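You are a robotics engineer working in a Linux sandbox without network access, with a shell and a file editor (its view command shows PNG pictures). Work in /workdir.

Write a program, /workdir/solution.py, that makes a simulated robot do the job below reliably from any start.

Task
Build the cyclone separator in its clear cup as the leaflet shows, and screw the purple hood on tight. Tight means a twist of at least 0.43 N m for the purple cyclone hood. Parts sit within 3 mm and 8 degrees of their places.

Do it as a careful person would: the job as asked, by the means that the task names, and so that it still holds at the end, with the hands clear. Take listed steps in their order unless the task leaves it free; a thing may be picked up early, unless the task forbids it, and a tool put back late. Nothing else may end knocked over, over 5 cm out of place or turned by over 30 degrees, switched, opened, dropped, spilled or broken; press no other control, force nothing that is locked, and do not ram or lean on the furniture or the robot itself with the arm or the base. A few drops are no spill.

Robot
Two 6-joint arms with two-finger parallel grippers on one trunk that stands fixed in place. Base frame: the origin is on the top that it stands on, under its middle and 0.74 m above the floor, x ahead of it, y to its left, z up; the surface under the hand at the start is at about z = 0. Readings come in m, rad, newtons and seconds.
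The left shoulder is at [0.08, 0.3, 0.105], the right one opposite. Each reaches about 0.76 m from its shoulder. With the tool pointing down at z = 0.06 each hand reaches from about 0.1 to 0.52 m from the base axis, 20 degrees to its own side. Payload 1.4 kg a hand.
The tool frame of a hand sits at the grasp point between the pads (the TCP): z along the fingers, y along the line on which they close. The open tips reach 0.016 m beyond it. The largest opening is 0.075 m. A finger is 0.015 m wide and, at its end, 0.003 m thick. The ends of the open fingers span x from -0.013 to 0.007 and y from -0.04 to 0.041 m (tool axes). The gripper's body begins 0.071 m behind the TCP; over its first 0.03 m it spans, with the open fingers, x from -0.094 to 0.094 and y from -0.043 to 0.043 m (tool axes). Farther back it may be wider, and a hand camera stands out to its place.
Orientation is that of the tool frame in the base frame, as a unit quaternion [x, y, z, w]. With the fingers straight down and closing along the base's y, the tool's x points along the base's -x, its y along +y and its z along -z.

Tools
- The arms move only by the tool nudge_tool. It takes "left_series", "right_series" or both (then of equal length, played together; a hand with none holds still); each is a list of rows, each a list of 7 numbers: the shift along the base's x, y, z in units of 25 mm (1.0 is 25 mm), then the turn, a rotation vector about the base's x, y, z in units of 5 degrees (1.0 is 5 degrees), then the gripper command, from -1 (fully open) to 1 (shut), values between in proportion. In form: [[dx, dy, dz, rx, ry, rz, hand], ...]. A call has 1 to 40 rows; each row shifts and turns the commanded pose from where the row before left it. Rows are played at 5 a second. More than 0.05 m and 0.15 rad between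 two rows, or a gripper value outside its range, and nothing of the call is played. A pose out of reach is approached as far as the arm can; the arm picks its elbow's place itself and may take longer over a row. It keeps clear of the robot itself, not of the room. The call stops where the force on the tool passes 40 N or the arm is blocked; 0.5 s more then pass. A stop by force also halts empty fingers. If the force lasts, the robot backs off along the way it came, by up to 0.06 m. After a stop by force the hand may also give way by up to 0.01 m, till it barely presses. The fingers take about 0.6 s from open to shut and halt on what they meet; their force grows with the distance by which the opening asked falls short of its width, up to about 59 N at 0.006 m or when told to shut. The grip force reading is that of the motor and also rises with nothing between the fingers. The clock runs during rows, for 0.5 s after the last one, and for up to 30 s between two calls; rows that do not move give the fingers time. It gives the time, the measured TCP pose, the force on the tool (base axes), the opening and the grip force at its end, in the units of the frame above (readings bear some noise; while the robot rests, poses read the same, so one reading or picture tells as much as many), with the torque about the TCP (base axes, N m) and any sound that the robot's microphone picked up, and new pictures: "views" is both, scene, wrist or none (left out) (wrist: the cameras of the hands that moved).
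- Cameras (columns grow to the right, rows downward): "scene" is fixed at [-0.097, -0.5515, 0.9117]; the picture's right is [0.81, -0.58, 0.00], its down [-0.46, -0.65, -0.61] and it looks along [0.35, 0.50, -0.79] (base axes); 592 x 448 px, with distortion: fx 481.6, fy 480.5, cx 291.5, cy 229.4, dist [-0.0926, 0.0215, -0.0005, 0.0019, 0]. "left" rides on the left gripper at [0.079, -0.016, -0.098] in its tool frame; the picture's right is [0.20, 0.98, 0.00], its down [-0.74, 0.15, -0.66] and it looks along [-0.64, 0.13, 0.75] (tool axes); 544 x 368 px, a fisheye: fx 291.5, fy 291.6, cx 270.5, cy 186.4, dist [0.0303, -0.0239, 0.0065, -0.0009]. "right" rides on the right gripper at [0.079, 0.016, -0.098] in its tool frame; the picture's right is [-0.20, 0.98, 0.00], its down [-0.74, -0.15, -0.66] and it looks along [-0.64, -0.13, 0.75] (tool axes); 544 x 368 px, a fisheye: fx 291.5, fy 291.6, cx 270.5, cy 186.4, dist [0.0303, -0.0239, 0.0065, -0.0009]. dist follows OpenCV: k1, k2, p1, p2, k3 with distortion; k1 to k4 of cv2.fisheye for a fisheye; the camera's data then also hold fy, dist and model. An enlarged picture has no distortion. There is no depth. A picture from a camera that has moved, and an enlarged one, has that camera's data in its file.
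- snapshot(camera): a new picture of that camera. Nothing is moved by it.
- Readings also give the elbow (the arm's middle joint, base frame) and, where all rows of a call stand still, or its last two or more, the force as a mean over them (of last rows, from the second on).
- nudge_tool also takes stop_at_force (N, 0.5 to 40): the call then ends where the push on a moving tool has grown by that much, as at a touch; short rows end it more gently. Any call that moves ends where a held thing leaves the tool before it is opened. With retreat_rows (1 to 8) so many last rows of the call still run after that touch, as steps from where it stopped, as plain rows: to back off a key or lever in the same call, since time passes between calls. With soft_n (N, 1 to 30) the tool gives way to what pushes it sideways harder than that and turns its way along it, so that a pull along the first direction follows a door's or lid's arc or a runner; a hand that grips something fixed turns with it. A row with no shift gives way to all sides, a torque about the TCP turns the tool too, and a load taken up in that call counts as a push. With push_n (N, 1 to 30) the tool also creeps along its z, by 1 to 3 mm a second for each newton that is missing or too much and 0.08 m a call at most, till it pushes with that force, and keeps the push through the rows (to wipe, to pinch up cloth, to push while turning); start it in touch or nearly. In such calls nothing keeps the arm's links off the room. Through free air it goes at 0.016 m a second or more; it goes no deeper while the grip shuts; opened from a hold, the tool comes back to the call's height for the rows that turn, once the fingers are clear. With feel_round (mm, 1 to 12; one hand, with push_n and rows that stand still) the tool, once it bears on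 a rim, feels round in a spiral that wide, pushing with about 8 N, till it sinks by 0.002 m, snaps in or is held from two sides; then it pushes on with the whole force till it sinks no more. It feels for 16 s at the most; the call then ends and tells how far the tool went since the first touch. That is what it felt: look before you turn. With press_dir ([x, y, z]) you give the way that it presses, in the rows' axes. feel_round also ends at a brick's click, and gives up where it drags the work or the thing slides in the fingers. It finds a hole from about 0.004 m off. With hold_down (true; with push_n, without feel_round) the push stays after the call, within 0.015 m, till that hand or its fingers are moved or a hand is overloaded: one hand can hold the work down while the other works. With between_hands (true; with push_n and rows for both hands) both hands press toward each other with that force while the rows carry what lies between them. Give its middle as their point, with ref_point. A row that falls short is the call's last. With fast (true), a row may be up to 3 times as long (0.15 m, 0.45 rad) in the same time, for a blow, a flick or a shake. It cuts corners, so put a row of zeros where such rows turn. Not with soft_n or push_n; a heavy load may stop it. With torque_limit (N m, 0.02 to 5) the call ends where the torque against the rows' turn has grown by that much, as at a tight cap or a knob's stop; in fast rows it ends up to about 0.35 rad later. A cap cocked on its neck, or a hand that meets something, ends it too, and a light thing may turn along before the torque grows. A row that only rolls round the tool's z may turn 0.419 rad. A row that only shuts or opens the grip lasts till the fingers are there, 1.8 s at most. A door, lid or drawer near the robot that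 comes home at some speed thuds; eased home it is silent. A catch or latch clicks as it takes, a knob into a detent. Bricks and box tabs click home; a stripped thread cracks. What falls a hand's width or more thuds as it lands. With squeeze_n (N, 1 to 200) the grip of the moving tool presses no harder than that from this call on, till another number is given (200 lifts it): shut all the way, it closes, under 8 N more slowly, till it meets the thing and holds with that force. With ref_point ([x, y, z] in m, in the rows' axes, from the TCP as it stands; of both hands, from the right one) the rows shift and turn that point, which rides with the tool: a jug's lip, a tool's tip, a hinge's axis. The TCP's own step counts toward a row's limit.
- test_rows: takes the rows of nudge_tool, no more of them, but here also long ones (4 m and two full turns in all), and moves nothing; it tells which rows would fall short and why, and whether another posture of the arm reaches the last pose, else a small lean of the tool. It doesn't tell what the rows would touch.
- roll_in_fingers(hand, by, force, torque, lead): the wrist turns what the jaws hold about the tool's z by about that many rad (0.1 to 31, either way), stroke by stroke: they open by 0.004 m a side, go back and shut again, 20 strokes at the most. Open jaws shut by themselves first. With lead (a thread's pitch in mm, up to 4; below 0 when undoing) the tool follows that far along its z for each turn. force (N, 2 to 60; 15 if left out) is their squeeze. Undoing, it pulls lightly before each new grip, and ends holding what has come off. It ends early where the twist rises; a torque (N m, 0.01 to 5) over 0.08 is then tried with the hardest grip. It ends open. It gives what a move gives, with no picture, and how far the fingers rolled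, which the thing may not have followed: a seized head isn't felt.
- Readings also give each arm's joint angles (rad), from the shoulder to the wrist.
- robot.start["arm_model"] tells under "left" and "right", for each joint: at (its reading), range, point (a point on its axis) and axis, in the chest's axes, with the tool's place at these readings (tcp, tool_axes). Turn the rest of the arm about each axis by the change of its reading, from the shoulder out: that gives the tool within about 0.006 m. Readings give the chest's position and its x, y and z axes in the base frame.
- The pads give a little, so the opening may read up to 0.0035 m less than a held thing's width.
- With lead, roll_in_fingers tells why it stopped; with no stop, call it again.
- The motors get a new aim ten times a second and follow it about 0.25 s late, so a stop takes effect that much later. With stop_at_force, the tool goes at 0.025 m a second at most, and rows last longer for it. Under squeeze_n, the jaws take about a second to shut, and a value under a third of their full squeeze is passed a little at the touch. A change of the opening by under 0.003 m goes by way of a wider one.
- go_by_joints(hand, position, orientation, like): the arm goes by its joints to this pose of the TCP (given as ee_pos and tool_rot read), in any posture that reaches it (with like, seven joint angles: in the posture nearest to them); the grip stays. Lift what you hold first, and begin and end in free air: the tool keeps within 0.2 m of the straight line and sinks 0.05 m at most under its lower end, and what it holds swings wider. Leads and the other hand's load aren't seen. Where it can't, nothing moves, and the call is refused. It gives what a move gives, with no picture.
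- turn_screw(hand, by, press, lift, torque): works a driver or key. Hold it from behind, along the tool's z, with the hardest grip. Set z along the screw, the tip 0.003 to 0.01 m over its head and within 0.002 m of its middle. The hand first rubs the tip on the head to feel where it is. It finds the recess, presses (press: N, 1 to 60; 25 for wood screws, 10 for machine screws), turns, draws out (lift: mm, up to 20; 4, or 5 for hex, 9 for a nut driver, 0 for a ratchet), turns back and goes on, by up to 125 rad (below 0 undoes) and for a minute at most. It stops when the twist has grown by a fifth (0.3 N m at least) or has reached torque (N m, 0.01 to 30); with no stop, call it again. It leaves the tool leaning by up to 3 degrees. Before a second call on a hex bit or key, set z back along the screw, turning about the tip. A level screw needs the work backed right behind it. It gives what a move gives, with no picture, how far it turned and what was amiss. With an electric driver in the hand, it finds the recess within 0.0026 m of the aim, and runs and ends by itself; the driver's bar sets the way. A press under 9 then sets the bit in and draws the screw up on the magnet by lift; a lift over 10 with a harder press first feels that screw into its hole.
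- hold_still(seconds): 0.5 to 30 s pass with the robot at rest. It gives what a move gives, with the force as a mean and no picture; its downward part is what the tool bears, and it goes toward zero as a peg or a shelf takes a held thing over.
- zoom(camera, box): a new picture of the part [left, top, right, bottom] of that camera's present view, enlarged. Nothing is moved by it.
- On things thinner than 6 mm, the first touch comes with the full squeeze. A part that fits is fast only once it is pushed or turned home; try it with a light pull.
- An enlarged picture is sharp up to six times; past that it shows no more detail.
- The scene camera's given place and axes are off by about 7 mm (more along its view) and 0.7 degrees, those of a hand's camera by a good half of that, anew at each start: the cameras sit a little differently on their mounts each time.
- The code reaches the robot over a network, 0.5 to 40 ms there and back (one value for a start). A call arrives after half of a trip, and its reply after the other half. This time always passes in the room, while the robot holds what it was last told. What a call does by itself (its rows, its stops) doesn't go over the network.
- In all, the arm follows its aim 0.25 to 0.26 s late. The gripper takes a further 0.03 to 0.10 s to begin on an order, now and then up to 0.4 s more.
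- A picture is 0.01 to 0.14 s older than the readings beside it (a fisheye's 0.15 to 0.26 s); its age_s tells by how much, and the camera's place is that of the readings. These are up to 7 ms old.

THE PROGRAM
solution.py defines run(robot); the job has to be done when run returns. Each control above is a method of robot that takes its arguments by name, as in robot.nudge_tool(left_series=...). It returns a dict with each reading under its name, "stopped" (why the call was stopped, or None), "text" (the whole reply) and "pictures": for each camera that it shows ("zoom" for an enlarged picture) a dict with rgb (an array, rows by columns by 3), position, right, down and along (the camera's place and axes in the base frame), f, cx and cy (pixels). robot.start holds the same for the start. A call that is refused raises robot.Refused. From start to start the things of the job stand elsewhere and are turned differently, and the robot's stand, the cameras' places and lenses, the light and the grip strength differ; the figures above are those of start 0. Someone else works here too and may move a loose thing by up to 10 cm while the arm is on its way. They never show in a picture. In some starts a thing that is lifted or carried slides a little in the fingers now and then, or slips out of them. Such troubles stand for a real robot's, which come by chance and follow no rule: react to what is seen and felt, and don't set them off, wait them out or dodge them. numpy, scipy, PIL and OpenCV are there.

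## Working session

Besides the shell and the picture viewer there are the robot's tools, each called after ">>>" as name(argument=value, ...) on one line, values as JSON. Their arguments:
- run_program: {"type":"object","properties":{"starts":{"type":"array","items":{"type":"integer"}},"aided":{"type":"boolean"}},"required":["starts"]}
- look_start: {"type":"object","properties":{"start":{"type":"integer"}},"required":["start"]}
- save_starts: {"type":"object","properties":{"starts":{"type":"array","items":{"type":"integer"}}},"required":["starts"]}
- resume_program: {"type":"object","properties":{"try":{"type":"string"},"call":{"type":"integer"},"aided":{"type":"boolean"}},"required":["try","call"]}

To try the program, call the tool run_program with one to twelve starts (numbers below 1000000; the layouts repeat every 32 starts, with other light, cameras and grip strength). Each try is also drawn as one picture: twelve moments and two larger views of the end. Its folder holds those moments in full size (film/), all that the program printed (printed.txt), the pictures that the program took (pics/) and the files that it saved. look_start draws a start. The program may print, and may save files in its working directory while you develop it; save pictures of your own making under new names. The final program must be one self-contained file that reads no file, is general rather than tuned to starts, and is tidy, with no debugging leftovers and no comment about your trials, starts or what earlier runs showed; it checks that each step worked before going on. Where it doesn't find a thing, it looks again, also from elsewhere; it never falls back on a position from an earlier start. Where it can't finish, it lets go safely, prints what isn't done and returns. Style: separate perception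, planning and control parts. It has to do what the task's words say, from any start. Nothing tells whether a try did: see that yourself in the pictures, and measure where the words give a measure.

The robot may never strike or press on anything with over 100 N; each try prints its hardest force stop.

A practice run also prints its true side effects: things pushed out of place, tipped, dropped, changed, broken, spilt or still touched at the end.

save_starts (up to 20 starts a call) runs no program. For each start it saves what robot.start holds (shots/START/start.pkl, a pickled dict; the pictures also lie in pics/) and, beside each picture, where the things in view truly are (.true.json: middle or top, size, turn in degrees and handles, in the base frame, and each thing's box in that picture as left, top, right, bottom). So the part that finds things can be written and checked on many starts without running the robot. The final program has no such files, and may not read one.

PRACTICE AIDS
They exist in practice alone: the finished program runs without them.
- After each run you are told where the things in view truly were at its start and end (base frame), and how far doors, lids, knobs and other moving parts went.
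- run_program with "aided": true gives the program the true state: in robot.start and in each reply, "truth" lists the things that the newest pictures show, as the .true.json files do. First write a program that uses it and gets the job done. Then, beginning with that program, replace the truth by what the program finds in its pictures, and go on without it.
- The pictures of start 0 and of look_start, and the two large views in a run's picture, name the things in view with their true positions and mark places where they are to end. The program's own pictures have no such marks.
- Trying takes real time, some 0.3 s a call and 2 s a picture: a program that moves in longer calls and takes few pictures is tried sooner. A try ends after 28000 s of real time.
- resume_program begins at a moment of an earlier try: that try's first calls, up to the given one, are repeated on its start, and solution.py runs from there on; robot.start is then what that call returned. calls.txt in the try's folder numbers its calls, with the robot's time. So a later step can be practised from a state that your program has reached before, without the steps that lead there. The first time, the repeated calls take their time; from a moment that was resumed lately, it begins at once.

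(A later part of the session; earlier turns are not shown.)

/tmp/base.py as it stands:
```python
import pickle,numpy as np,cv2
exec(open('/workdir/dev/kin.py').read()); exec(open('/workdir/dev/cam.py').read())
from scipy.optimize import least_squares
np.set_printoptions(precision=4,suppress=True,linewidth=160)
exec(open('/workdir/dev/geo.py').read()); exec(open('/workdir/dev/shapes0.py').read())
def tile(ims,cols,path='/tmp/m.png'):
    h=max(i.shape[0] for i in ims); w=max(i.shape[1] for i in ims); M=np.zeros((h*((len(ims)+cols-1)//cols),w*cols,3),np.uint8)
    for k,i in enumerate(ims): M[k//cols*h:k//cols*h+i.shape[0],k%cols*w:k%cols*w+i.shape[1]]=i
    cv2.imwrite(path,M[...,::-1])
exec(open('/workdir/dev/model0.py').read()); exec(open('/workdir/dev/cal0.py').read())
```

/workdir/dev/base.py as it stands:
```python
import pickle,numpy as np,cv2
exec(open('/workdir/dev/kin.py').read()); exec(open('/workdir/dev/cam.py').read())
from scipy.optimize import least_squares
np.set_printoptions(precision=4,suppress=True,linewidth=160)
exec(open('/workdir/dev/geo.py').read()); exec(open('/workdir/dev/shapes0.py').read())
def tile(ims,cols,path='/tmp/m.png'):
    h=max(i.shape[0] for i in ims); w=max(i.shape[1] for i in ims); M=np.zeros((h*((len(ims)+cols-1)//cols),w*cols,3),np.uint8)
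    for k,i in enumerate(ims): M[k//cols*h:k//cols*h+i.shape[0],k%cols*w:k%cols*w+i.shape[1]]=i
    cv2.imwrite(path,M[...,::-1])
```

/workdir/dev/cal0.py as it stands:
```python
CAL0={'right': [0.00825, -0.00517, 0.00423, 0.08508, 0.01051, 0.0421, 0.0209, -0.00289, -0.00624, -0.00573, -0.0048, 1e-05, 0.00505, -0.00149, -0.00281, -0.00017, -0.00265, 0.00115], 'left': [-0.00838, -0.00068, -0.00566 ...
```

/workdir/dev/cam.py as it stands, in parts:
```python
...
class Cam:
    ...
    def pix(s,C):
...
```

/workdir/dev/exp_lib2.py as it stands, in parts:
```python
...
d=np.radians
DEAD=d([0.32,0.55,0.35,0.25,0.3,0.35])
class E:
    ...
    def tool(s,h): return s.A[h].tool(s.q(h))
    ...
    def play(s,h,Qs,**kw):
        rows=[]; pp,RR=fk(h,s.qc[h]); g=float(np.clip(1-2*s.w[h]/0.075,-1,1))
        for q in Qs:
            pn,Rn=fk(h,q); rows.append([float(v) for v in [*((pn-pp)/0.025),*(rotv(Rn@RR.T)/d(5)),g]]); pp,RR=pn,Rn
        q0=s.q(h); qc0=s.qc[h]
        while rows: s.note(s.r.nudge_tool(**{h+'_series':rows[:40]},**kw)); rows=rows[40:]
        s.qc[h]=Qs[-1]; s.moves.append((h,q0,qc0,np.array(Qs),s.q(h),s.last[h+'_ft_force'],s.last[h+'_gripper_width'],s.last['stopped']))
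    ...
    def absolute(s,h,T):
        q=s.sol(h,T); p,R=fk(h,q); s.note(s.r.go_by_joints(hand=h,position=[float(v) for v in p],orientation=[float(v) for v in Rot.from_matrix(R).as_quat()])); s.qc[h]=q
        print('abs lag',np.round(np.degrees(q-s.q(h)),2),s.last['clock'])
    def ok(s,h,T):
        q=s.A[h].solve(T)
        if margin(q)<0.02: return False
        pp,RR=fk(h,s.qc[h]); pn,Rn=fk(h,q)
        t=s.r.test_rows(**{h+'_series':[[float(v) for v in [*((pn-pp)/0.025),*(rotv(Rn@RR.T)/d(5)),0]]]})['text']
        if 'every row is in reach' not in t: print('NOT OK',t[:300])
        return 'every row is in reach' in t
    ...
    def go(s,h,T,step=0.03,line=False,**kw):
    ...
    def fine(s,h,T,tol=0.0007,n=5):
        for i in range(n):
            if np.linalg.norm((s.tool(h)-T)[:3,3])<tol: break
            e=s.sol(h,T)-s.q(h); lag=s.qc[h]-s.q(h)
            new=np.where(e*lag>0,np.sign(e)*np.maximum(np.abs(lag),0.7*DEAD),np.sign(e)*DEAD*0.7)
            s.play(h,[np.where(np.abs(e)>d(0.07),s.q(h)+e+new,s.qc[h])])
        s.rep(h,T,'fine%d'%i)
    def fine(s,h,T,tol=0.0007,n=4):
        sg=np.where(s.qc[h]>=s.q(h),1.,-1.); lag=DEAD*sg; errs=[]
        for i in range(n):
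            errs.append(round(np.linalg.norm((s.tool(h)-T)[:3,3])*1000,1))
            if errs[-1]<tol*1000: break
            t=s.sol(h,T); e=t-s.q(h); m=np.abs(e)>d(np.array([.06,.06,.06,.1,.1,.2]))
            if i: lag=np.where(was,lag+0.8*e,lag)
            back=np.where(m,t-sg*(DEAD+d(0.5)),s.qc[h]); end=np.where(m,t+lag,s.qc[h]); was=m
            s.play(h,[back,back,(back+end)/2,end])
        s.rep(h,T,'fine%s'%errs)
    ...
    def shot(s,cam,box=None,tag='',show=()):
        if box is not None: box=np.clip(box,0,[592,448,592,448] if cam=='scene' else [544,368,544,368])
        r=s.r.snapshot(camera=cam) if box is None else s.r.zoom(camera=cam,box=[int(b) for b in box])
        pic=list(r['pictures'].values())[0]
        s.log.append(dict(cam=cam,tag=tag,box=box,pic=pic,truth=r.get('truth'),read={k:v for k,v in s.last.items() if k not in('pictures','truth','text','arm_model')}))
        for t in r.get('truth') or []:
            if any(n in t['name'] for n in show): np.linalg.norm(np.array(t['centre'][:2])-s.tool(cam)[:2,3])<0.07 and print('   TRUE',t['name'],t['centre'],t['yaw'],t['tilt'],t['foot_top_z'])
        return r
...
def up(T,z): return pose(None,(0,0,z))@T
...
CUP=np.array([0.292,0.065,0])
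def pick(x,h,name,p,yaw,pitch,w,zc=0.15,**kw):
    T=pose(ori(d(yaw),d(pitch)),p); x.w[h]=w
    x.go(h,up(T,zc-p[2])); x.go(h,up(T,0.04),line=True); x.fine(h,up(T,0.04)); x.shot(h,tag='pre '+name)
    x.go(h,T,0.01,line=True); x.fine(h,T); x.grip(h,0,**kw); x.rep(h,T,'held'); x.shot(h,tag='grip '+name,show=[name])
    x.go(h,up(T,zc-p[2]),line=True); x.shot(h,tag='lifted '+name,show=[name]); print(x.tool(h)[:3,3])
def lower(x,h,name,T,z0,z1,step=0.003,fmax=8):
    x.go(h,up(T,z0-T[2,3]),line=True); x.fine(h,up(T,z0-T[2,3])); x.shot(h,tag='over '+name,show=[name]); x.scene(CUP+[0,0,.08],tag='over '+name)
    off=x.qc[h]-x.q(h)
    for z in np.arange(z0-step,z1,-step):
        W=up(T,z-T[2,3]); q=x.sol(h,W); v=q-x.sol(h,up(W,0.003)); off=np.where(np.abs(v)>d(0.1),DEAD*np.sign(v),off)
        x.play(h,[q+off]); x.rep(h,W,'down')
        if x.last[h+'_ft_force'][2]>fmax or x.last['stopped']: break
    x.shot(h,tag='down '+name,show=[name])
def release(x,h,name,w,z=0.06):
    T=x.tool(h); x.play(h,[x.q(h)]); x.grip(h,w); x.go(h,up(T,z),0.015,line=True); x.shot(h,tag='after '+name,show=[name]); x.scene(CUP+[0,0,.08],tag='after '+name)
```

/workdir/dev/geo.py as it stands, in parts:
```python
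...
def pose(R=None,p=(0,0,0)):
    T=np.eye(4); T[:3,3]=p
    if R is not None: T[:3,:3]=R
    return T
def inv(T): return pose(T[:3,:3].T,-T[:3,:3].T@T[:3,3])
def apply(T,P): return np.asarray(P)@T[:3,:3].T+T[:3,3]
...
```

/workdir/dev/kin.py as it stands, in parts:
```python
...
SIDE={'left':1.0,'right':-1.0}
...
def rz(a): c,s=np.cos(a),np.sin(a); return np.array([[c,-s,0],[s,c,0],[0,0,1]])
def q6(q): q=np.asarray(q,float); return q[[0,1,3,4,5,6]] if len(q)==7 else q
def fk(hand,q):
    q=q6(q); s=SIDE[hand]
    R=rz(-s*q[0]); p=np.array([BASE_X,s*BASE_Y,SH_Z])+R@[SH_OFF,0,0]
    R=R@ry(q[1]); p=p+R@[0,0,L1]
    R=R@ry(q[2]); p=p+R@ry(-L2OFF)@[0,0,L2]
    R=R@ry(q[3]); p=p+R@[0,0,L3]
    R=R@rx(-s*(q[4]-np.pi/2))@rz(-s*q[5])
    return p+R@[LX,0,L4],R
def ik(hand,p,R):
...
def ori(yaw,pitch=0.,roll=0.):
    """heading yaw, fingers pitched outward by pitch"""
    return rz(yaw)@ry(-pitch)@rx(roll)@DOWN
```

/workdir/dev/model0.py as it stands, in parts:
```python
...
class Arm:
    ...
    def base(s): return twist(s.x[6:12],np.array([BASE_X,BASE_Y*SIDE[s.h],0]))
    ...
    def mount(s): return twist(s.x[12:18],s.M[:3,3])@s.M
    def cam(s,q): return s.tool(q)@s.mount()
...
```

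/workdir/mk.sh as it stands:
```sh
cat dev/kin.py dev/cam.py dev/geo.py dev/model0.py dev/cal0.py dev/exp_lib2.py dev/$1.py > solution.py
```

View /tmp/m.png

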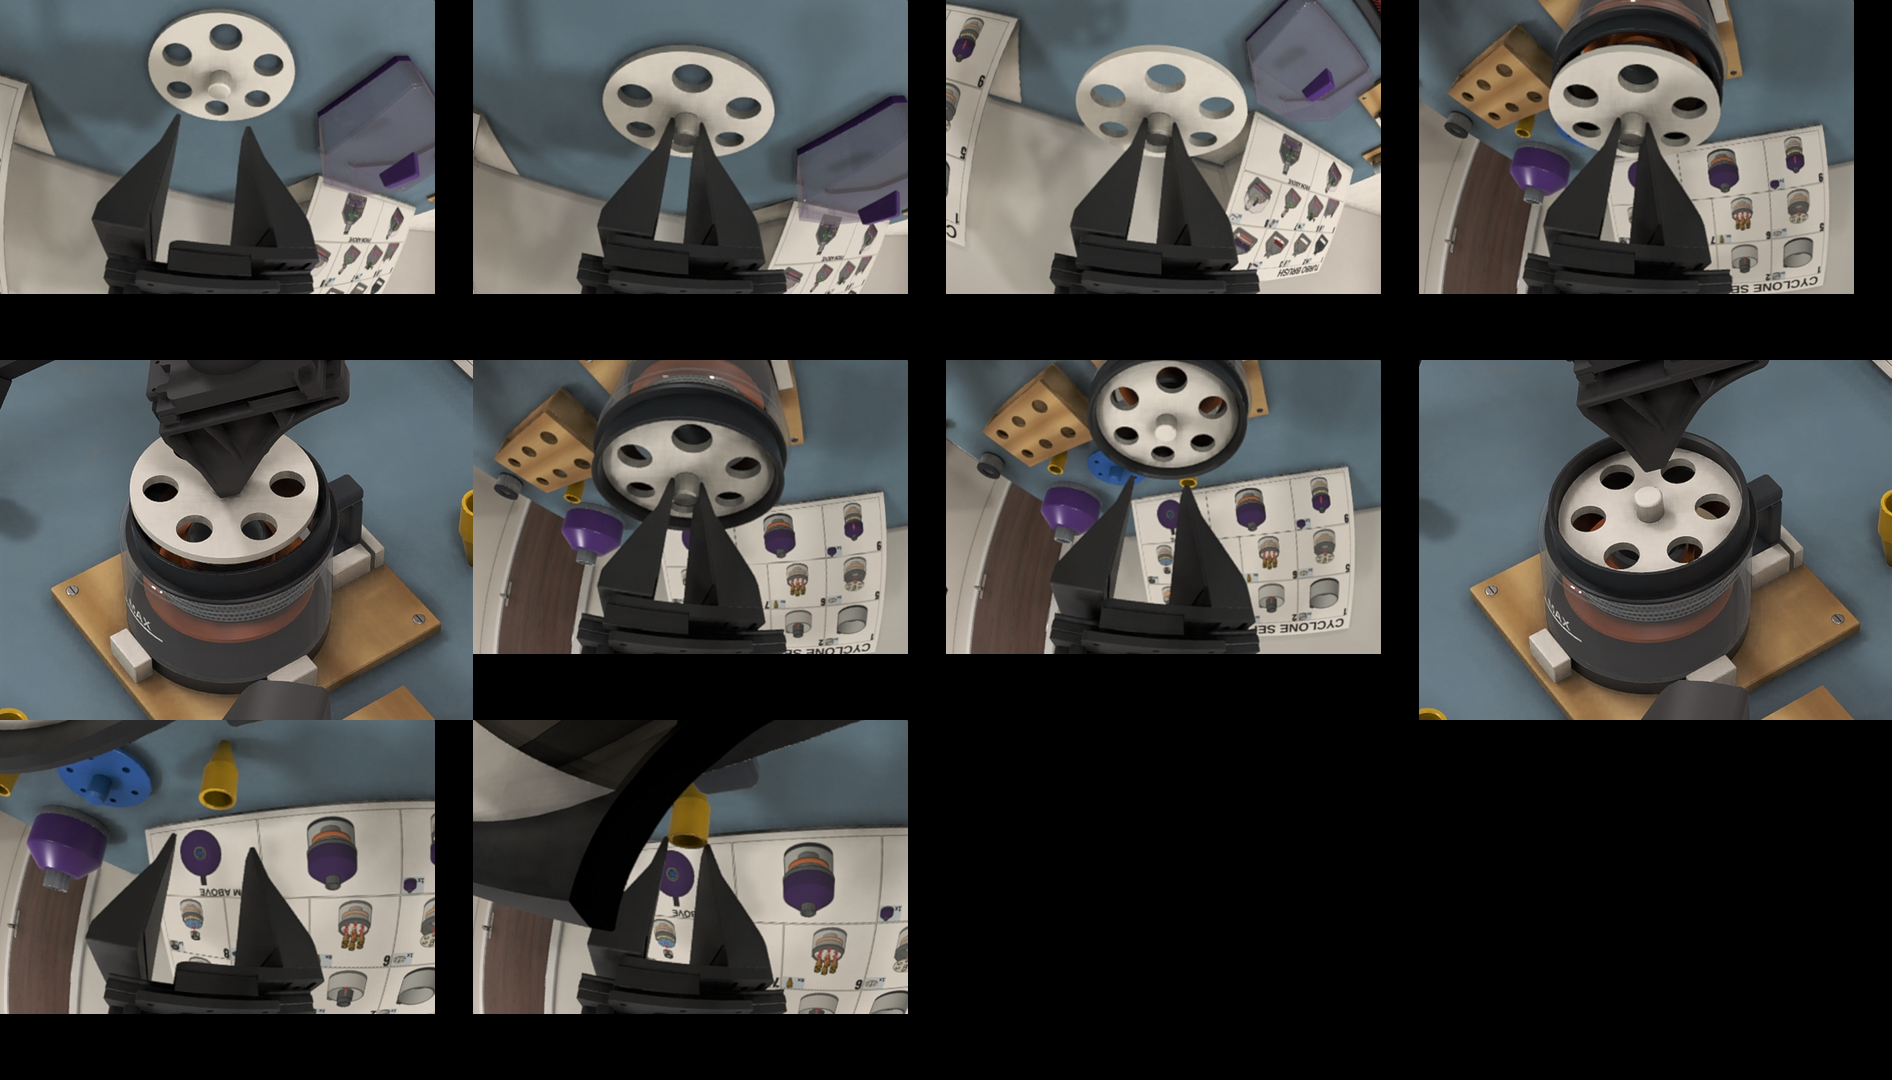

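```bash
cd /workdir && python3 - <<'E'
exec(open('/tmp/base.py').read())
rows=[]
for run in ('006','009','011','012'):
    L=pickle.load(open(f'runs/{run}_start0/log.pkl','rb'))
    for l in L:
        r=l['read'] if 'read' in l else None
        if r is None: print(l.keys()); break
        h=l['cam']
        if h=='scene': continue
        q=q6(r[h+'_joint angles']); p,R=fk(h,q); Rr=Rot.from_quat(r[h+'_tool_rot']).as_matrix()
        q2=ik(h,np.array(r[h+'_ee_pos']),Rr)
        c=Cam(l['pic']); M=inv(pose(Rr,r[h+'_ee_pos']))@pose(c.R,c.p)
        rows.append([*((p-r[h+'_ee_pos'])*1000),*np.degrees(q2-q),*(M[:3,3]*1000*[1,SIDE[h],1])])
rows=np.array(rows); print(len(rows)); print(rows.mean(0)); print(rows.std(0))
print(r['left_joint angles'],r['left_ee_pos'],r['left_tool_rot'],{k:v for k,v in l['pic'].items() if k!='rgb'})
M=pickle.load(open('runs/012_start0/moves.pkl','rb'))
Q=np.array([m[4] for m in M]); print((np.round(Q*1000).astype(int))[:24].T)
E
```

```text
84
[  0.0294  -0.0332  -0.0544  -0.0067  -0.0212   0.0101  -0.0037  -0.0048  -0.0003  79.0763 -15.652  -97.7684]
[0.2289 0.2002 0.2561 0.0443 0.0618 0.0815 0.0811 0.0608 0.0605 0.5486 0.403  0.508 ]
[0.649, 0.433, 0.0, 1.58, 0.524, 1.59, -0.023] [0.4438, 0.0139, 0.0714] [0.312, 0.902, -0.083, 0.287] {'position': array([0.3381, 0.075 , 0.1062]), 'right': array([ 0.468 ,  0.8795, -0.0869]), 'down': array([ 0.2612, -0.0438,  0.9643]), 'along': array([ 0.8442, -0.474 , -0.2502]), 'f': 291.5, 'cx': 270.5, 'cy': 186.4, 'fy': 291.6, 'dist': array([ 0.0303, -0.0239,  0.0065, -0.0009]), 'model': 'fisheye', 'age_s': 0.227}
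[[-342 -337 -333 -335 -335 -332 -333 -333 -335 -335 -337 -339 -337  824  820  820  822  824  820  824  822  824  822  822]
 [ 393  382  380  387  387  387  419  419  419  419  419  419  400   52   45   45   42   40   38   38   38   31   21   14]
 [1176 1621 1623 1616 1614 1613 1726 1728 1728 1728 1730 1728 1173 1587 1709 1719 1738 1754 1773 1789 1796 1808 1824 1834]
 [1183  744  738  744  740  750  602  593  593  595  593  595 1175 1110  998  988  970  951  929  913  899  888  869  857]
 [1566 1567 1571 1567 1566 1569 1569 1567 1566 1566 1566 1573 1573 1644 1646 1646 1648 1651 1651 1651 1651 1653 1651 1651]
 [-120 -115 -110 -112 -112 -112 -113 -112 -110 -112 -112 -108 -108  126  122  122  122  122  120  122  122  122  122  122]]
```

```bash
cd /workdir && cat > dev/e8.py <<'E'
def script(x,robot):
    h='left'
    T=pose(ori(d(-40),d(22)),(0.30,0.06,0.18)); x.absolute(h,T); q0=x.qc[h].copy()
    for j,step in ((0,.13),(1,.25),(2,.2),(3,.15)):
        for k,sg in enumerate([1]*9+[-1]*12+[1]*3):
            q=x.qc[h].copy(); q[j]+=d(step)*sg; x.play(h,[q]); x.shot(h,[172,20,372,220],tag=(j,q,x.q(h)))
E
sh mk.sh e8
```

```text
(no output)
```

>>> resume_program(try="runs/011_start0", call=149, aided=true)

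```text
start 0: the program ran to its end; ended at 204 s after 193 calls; force stops 0; side effects: none; picture: runs/013_start0/film.png
truly, at the start (base frame, m): grey dust tube middle [0.443, 0.103, 0.034], turned 120.0 degrees; orange dust skirt middle [0.258, 0.349, 0.014], turned 76.0 degrees; mesh shroud middle [0.442, 0.268, 0.025], turned 62.0 degrees; white cone deck middle [0.455, 0.441, 0.01], turned 142.0 degrees; yellow cyclone cone middle [0.076, -0.092, 0.027], turned 170.0 degrees; yellow cyclone cone middle [0.217, 0.243, 0.027], turned 12.0 degrees; yellow cyclone cone middle [0.13, 0.036, 0.027], turned -100.0 degrees; yellow cyclone cone middle [0.346, -0.145, 0.027], turned 173.0 degrees; yellow cyclone cone middle [0.172, -0.335, 0.027], turned -73.0 degrees; yellow cyclone cone middle [0.445, 0.02, 0.027], turned 63.0 degrees; blue vortex disc middle [0.427, -0.1, 0.018], turned -90.0 degrees; small pleated cartridge middle [0.301, -0.335, 0.015], turned 140.0 degrees; purple cyclone hood middle [0.489, -0.269, 0.053], turned -121.0 degrees; cone stand middle [0.282, -0.13, 0.02], turned -90.0 degrees; clear cyclone cup middle [0.308, 0.065, 0.049], turned -90.0 degrees; cyclone leaflet middle [0.636, 0.065, 0.133], turned -90.0 degrees
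truly, at the end (base frame, m): grey dust tube middle [0.293, 0.064, 0.048], turned 115.0 degrees; orange dust skirt middle [0.293, 0.064, 0.059], turned 20.0 degrees; mesh shroud middle [0.295, 0.062, 0.086], turned 34.0 degrees; white cone deck middle [0.455, 0.441, 0.01], turned 142.0 degrees; yellow cyclone cone middle [0.076, -0.092, 0.027], turned 170.0 degrees; yellow cyclone cone middle [0.217, 0.243, 0.027], turned 12.0 degrees; yellow cyclone cone middle [0.13, 0.036, 0.027], turned -100.0 degrees; yellow cyclone cone middle [0.346, -0.145, 0.027], turned 173.0 degrees; yellow cyclone cone middle [0.172, -0.335, 0.027], turned -73.0 degrees; yellow cyclone cone middle [0.445, 0.02, 0.027], turned 63.0 degrees; blue vortex disc middle [0.427, -0.1, 0.018], turned -90.0 degrees; small pleated cartridge middle [0.301, -0.335, 0.015], turned 140.0 degrees; purple cyclone hood middle [0.489, -0.269, 0.053], turned -121.0 degrees; clear cyclone cup middle [0.308, 0.065, 0.049], turned -90.0 degrees; cone stand middle [0.282, -0.13, 0.02], turned -90.0 degrees; cyclone leaflet middle [0.636, 0.065, 0.133], turned -90.0 degrees
```

```bash
cd /workdir && python3 - <<'E'
exec(open('/tmp/base.py').read())
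for run in ('011','012','013'):
    L=pickle.load(open(f'runs/{run}_start0/log.pkl','rb'))
    for l in (L if run!='013' else L[::40]):
        for t in l['truth'] or []:
            if 'shroud' in t['name']: print(run,str(l['tag'])[:14],t['centre'],t['yaw'],t['tilt'],t['foot_top_z'])
L=pickle.load(open('runs/013_start0/log.pkl','rb'))
A=Arm('left',CAL0['left'])
import matplotlib; matplotlib.use('Agg'); import matplotlib.pyplot as plt
fig,ax=plt.subplots(4,1,figsize=(12,12))
for j in range(4):
    S=[l for l in L if l['tag'][0]==j]; g0=cv2.cvtColor(S[0]['pic']['rgb'],cv2.COLOR_RGB2GRAY).astype(np.float32)
    q0=S[0]['tag'][2]; c=Cam(S[0]['pic']); out=[]
    P=np.array([0.292,0.065,0.09]); uv0=c.pix(apply(inv(A.cam(q0)@inv(A.mount())@A.mount()),P))
    for l in S:
        g=cv2.cvtColor(l['pic']['rgb'],cv2.COLOR_RGB2GRAY).astype(np.float32); W=np.eye(2,3,dtype=np.float32)
        m=np.zeros(g.shape,np.uint8); m[:300]=1
        sh,_=cv2.phaseCorrelate(g0[:300],g[:300]); W[:,2]=sh
        try: _,W=cv2.findTransformECC(g0,g,W,cv2.MOTION_AFFINE,(3,100,1e-6),m,5)
        except cv2.error: pass
        out.append(W@[272,150,1]-[272,150])
    out=np.array(out); u=np.linalg.svd(out-out.mean(0))[2][0]; s=out@u
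    qr=np.degrees([l['tag'][2][j] for l in S]); qc=np.degrees([l['tag'][1][j] for l in S]); k=np.polyfit(s,qr,1)
    ax[j].plot(qc,'k.-',label='cmd'); ax[j].plot(qr,'r.-',label='read'); ax[j].plot(np.polyval(k,s),'b.-',label='image'); ax[j].legend(); ax[j].grid(); print(j,k,np.std(out@np.array([-u[1],u[0]]))*abs(k[0]))
plt.tight_layout(); plt.savefig('/tmp/m.png',dpi=80)
E
```

```text
011 pre skirt [0.442, 0.268, 0.025] 62.0 0 [0.0, 0.05]
011 grip skirt [0.442, 0.268, 0.025] 62.0 0 [0.0, 0.05]
011 lifted skirt [0.442, 0.268, 0.025] 62.0 0 [0.0, 0.05]
011 over skirt [0.442, 0.268, 0.025] 62.0 0 [0.0, 0.05]
011 over skirt [0.442, 0.268, 0.025] 62.0 0 [0.0, 0.05]
011 down skirt [0.442, 0.268, 0.025] 62.0 0 [0.0, 0.05]
011 after skirt [0.442, 0.268, 0.025] 62.0 0 [0.0, 0.05]
011 after skirt [0.442, 0.268, 0.025] 62.0 0 [0.0, 0.05]
011 pre shroud [0.442, 0.268, 0.025] 62.0 0 [0.0, 0.05]
011 grip shroud [0.445, 0.268, 0.026] 65.0 0 [0.0, 0.051]
011 lifted shroud [0.447, 0.268, 0.143] 65.0 1 [0.116, 0.169]
011 over shroud [0.295, 0.063, 0.125] 34.0 1 [0.098, 0.151]
011 over shroud [0.295, 0.063, 0.125] 34.0 1 [0.098, 0.151]
011 down shroud [0.293, 0.064, 0.085] 34.0 2 [0.058, 0.113]
011 after shroud [0.292, 0.064, 0.084] 34.0 0 [0.059, 0.109]
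011 after shroud [0.292, 0.064, 0.084] 34.0 0 [0.059, 0.109]
012 pre deck [0.295, 0.062, 0.086] 34.0 4 [0.056, 0.117]
012 grip deck [0.295, 0.062, 0.086] 34.0 4 [0.056, 0.117]
012 lifted deck [0.295, 0.062, 0.086] 34.0 4 [0.056, 0.117]
012 over deck [0.295, 0.062, 0.086] 34.0 4 [0.056, 0.117]
012 over deck [0.295, 0.062, 0.086] 34.0 4 [0.056, 0.117]
012 down deck [0.295, 0.061, 0.087] 34.0 3 [0.059, 0.116]
012 after deck [0.295, 0.062, 0.086] 34.0 4 [0.056, 0.117]
012 after deck [0.295, 0.062, 0.086] 34.0 4 [0.056, 0.117]
012 pre cone [0.295, 0.062, 0.086] 34.0 4 [0.056, 0.117]
012 grip cone [0.293, 0.065, 0.084] 31.0 0 [0.059, 0.109]
013 (0, array([0.8 [0.295, 0.062, 0.086] 34.0 4 [0.056, 0.117]
013 (1, array([0.8 [0.295, 0.062, 0.086] 34.0 4 [0.056, 0.117]
013 (3, array([0.8 [0.295, 0.062, 0.086] 34.0 4 [0.056, 0.117]Traceback (most recent call last):
  File "<stdin>", line 9, in <module>
ModuleNotFoundError: No module named 'matplotlib'
```

View /tmp/m.png

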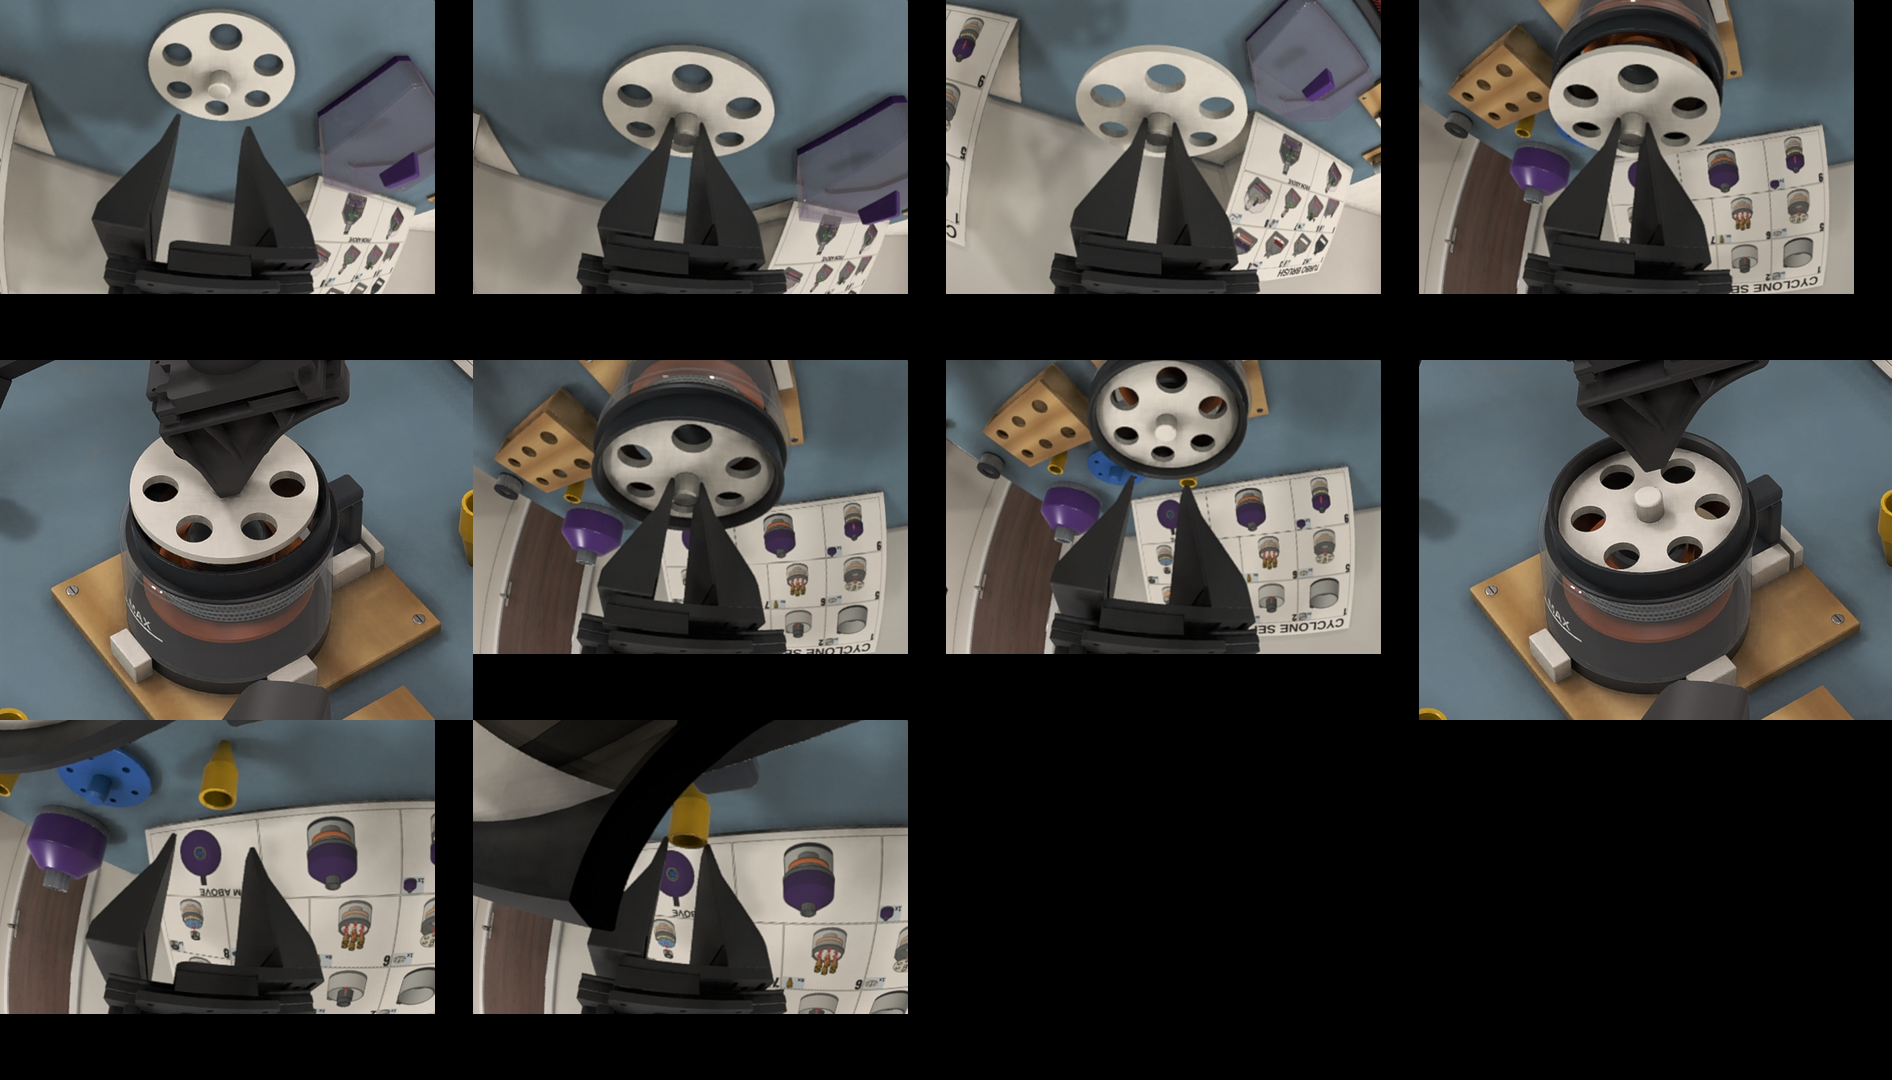

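```bash
cd /workdir && cat >> /tmp/base.py <<'E'
def plot(series,size=(900,260),title=''):
    W,H=size; im=np.full((H,W,3),255,np.uint8); S=[(np.arange(len(s)),np.asarray(s,float)) if np.ndim(s)==1 else np.asarray(s,float) for s in series]
    x0=min(s[0].min() for s in S);x1=max(s[0].max() for s in S);y0=min(s[1].min() for s in S);y1=max(s[1].max() for s in S)
    for y in np.linspace(y0,y1,5):
        v=int(H-15-(y-y0)/(y1-y0+1e-12)*(H-30)); cv2.line(im,(60,v),(W,v),(220,220,220)); cv2.putText(im,'%.3g'%y if abs(y)<10 else '%.2f'%y,(2,v+4),0,.4,(0,0,0))
    cv2.putText(im,'%s  x %.3g..%.3g'%(title,x0,x1),(70,12),0,.45,(0,0,0))
    for (x,y),c in zip(S,[(0,0,0),(220,0,0),(0,0,220),(0,150,0),(200,120,0),(150,0,150)]*3):
        P=np.c_[65+(x-x0)/(x1-x0+1e-12)*(W-75),H-15-(y-y0)/(y1-y0+1e-12)*(H-30)].astype(np.int32); cv2.polylines(im,[P],False,c,1,cv2.LINE_AA)
        for p in P: cv2.circle(im,tuple(int(v) for v in p),2,c,-1)
    return im
E
cp /tmp/base.py dev/base.py; python3 - <<'E'
exec(open('/tmp/base.py').read())
L=pickle.load(open('runs/013_start0/log.pkl','rb')); ims=[]
for j in range(4):
    S=[l for l in L if l['tag'][0]==j]; g0=cv2.cvtColor(S[0]['pic']['rgb'],cv2.COLOR_RGB2GRAY).astype(np.float32); out=[]
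    for l in S:
        g=cv2.cvtColor(l['pic']['rgb'],cv2.COLOR_RGB2GRAY).astype(np.float32); W=np.eye(2,3,dtype=np.float32)
        m=np.zeros(g.shape,np.uint8); m[:300]=1
        sh,_=cv2.phaseCorrelate(g0[:300],g[:300]); W[:,2]=sh
        try: _,W=cv2.findTransformECC(g0,g,W,cv2.MOTION_AFFINE,(3,100,1e-6),m,5)
        except cv2.error: pass
        out.append(W@[272,150,1]-[272,150])
    out=np.array(out); u=np.linalg.svd(out-out.mean(0))[2][0]; s=out@u
    qr=np.degrees([l['tag'][2][j] for l in S]); qc=np.degrees([l['tag'][1][j] for l in S]); k=np.polyfit(s,qr,1)
    ims.append(plot([qc,qr,np.polyval(k,s)],title='J%d black cmd, red read, blue image'%(j+1))); print(j,k,np.std(out@np.array([-u[1],u[0]]))*abs(k[0]))
    print(np.round(np.array([l['tag'][2] for l in S]).T*1000).astype(int))
tile(ims,1)
E
```

```text
0 [ 0.048  46.2257] 0.007132198336792097
[[ 805  806  810  813  815  819  820  824  826  826  826  824  822  820  819  817  817  815  812  810  806  806  808  808]
 [  86   86   86   91   91   91   91   91   91   91   91   91   91   91   91   91   91   93   91   91   93   93   91   91]
 [1506 1506 1506 1497 1497 1497 1497 1497 1497 1497 1497 1497 1497 1497 1499 1499 1499 1499 1499 1499 1499 1499 1499 1499]
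 [1143 1145 1145 1150 1150 1150 1150 1150 1150 1150 1150 1150 1150 1150 1150 1150 1150 1150 1150 1150 1150 1150 1150 1150]
 [1611 1613 1613 1614 1614 1616 1616 1618 1620 1620 1620 1620 1620 1618 1618 1618 1621 1623 1621 1621 1623 1623 1623 1621]
 [  52   56   58   58   58   58   59   59   59   59   59   59   58   59   59   59   59   59   59   59   59   59   59   59]]
1 [-0.0583  5.2972] 0.030166886740815094
[[ 808  808  808  810  808  808  808  808  810  810  810  810  810  812  810  810  812  812  810  812  810  812  810  812]
 [  94   94   94  105  106  106  115  115  126  126  126  126  126  120  120  120  110  105  105  101   98   98   98   98]
 [1497 1499 1499 1499 1499 1499 1499 1499 1499 1499 1497 1499 1497 1497 1497 1497 1497 1497 1497 1497 1497 1497 1497 1497]
 [1150 1148 1147 1148 1148 1148 1148 1147 1150 1150 1152 1150 1152 1150 1152 1152 1150 1150 1150 1150 1152 1150 1150 1150]
 [1621 1621 1621 1623 1621 1623 1621 1621 1623 1623 1623 1623 1623 1625 1623 1623 1623 1625 1623 1625 1625 1625 1623 1623]
 [  59   59   59   59   59   59   59   59   59   59   59   59   59   59   59   59   59   59   59   59   59   59   59   59]]
2 [ 0.0367 85.7409] 0.006045484537792097
[[ 810  810  812  808  808  808  808  808  808  808  808  808  808  808  812  812  810  810  808  812  810  810  810  810]
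 [  98   98   98   98   98   98   98   98   98   98   98   98   98   98   98   98   98   98   98   98   98   98   98   98]
 [1497 1499 1499 1499 1506 1510 1510 1520 1527 1527 1524 1518 1518 1518 1515 1511 1504 1503 1499 1492 1492 1492 1492 1492]
 [1152 1150 1154 1154 1152 1150 1152 1150 1150 1150 1152 1152 1152 1152 1150 1152 1152 1152 1152 1152 1152 1152 1150 1152]
 [1623 1623 1623 1623 1623 1623 1623 1623 1623 1623 1623 1623 1623 1623 1625 1625 1623 1623 1623 1625 1623 1623 1623 1623]
 [  59   59   59   59   59   59   59   59   59   59   59   59   59   59   59   59   59   59   59   59   59   59   59   59]]
3 [ 0.0451 65.7438] 0.004085376727811911
[[ 810  808  808  810  808  808  808  808  808  808  810  808  808  810  810  810  812  810  812  810  810  810  810  808]
 [  98   98   98   98   98   98   98   98   98   98   98   98   98   98   98   98   98   98   98   98   98   98   98   98]
 [1494 1496 1496 1496 1497 1496 1496 1496 1496 1496 1496 1496 1496 1496 1496 1496 1496 1496 1496 1496 1496 1496 1496 1497]
 [1150 1150 1155 1157 1157 1157 1161 1161 1164 1164 1166 1166 1166 1164 1164 1164 1157 1152 1152 1152 1150 1150 1150 1148]
 [1623 1623 1621 1623 1623 1623 1623 1623 1623 1623 1623 1623 1623 1623 1623 1623 1625 1625 1625 1625 1623 1623 1623 1623]
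 [  59   59   59   59   59   59   59   59   59   59   59   59   59   59   59   59   59   59   59   59   59   59   59   59]]
```

View /tmp/m.png

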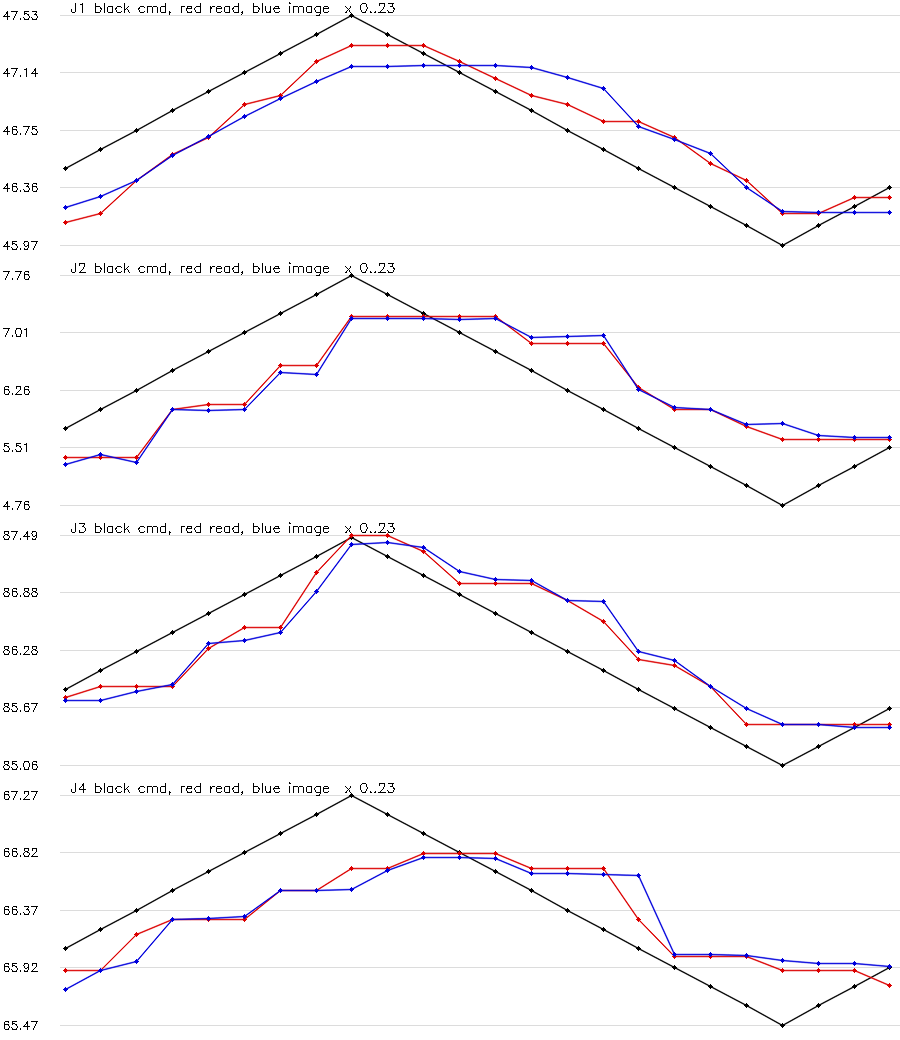

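```bash
cd /workdir
python3 - <<'E'
s=open('/workdir/dev/exp_lib2.py').read()
s=s.replace("def fine(s,h,T,tol=0.0007,n=4):","def fine(s,h,T,tol=0.0012,n=3):").replace("errs.append(round(np.linalg.norm((s.tool(h)-T)[:3,3])*1000,1))","errs.append(round(float(np.linalg.norm((s.tool(h)-T)[:2,3]))*1000,1))")
s=s.replace("""        rows=[]; pp,RR=fk(h,s.qc[h]);""","""        if np.abs(Qs[0]-s.qc[h]).max()>0.06: Qs=[(Qs[0]+s.qc[h])/2]+list(Qs)
        rows=[]; pp,RR=fk(h,s.qc[h]);""")
s=s.replace("DEAD=d([0.32,0.55,0.35,0.25,0.3,0.35])","DEAD=d([0.3,0.75,0.5,0.45,0.3,0.3])")
open('/workdir/dev/exp_lib2.py','w').write(s)
E
cat > dev/e7.py <<'E'
def head(h,p): return np.degrees(np.arctan2(p[1]-0.3*SIDE[h],p[0]-0.06))
def cone(x,h,p,dy,pitch,a):
    y=head(h,p)+dy; x.ok(h,pose(ori(d(y),d(pitch)),(*p,0.058)))
    x.go(h,pose(ori(d(head(h,p)),d(pitch+3)),(*p,0.17)))
    pick(x,h,'cone',(*p,0.058),y,pitch,0.045,zc=0.14,squeeze_n=15)
    x.go(h,pose(ori(d(head(h,CUP)),d(pitch)),(*(CUP[:2]+np.array([-0.08,0.08*SIDE[h]])),0.195)))
    T=pose(ori(d(head(h,CUP)),d(pitch)),CUP+[0,0,0.195]+rz(d(a))@[0.035,0,0]); x.go(h,T)
    lower(x,h,'cone',T,0.17,0.115,step=0.008,fmax=5); release(x,h,'cone',0.03,0.05)
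    x.go(h,pose(ori(d(head(h,CUP)),d(25)),CUP+[0,0,0.19]))
def script(x,robot):
    h='left'; x.shot(h,show=['shroud'],tag='resumed')
    x.go(h,up(x.tool(h),0.03),line=True); x.absolute(h,up(x.tool(h),0.005)); x.shot(h,show=['shroud'],tag='abs')
    pick(x,h,'deck',(0.455,0.441,0.022),15,22,0.04,zc=0.17)
    T=pose(ori(d(-37),d(22)),CUP+[0,0,0.17]); x.go(h,T)
    lower(x,h,'deck',T,0.14,0.10,step=0.004,fmax=8); release(x,h,'deck',0.03,0.05)
    cone(x,h,(0.13,0.036),0,25,-150); cone(x,h,(0.217,0.243),70,25,150)
    x.go(h,pose(ori(d(0),d(25)),(0.35,0.35,0.2)))
    h='right'; x.absolute(h,up(x.tool(h),-0.005))
    cone(x,h,(0.346,-0.145),0,25,-90); cone(x,h,(0.445,0.02),-15,25,-30)
E
sh mk.sh e7
```

```text
(no output)
```

>>> resume_program(try="runs/011_start0", call=149, aided=true)

```text
start 0: the program ran to its end; ended at 283 s after 154 calls; force stops 0; side effects: none; picture: runs/014_start0/film.png
truly, at the start (base frame, m): grey dust tube middle [0.443, 0.103, 0.034], turned 120.0 degrees; orange dust skirt middle [0.258, 0.349, 0.014], turned 76.0 degrees; mesh shroud middle [0.442, 0.268, 0.025], turned 62.0 degrees; white cone deck middle [0.455, 0.441, 0.01], turned 142.0 degrees; yellow cyclone cone middle [0.076, -0.092, 0.027], turned 170.0 degrees; yellow cyclone cone middle [0.217, 0.243, 0.027], turned 12.0 degrees; yellow cyclone cone middle [0.13, 0.036, 0.027], turned -100.0 degrees; yellow cyclone cone middle [0.346, -0.145, 0.027], turned 173.0 degrees; yellow cyclone cone middle [0.172, -0.335, 0.027], turned -73.0 degrees; yellow cyclone cone middle [0.445, 0.02, 0.027], turned 63.0 degrees; blue vortex disc middle [0.427, -0.1, 0.018], turned -90.0 degrees; small pleated cartridge middle [0.301, -0.335, 0.015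], turned 140.0 degrees; purple cyclone hood middle [0.489, -0.269, 0.053], turned -121.0 degrees; cone stand middle [0.282, -0.13, 0.02], turned -90.0 degrees; clear cyclone cup middle [0.308, 0.065, 0.049], turned -90.0 degrees; cyclone leaflet middle [0.636, 0.065, 0.133], turned -90.0 degrees
truly, at the end (base frame, m): orange dust skirt middle [0.292, 0.064, 0.059], turned 21.0 degrees; mesh shroud middle [0.295, 0.062, 0.086], turned 35.0 degrees; white cone deck middle [0.294, 0.064, 0.104], turned 89.0 degrees; yellow cyclone cone middle [0.076, -0.092, 0.027], turned 170.0 degrees; yellow cyclone cone middle [0.264, 0.082, 0.095], turned -86.0 degrees; yellow cyclone cone middle [0.263, 0.047, 0.097], turned -71.0 degrees; yellow cyclone cone middle [0.293, 0.029, 0.099], turned -157.0 degrees; yellow cyclone cone middle [0.172, -0.335, 0.027], turned -73.0 degrees; yellow cyclone cone middle [0.324, 0.045, 0.1], turned 95.0 degrees; blue vortex disc middle [0.427, -0.1, 0.018], turned -90.0 degrees; small pleated cartridge middle [0.301, -0.335, 0.015], turned 140.0 degrees; purple cyclone hood middle [0.489, -0.269, 0.053], turned -121.0 degrees; clear cyclone cup middle [0.308, 0.065, 0.049], turned -90.0 degrees; cone stand middle [0.282, -0.13, 0.02], turned -90.0 degrees; bearing block middle [0.247, 0.588, 0.022], turned -90.0 degrees; red comb middle [0.302, 0.62, 0.024], turned -90.0 degrees
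```

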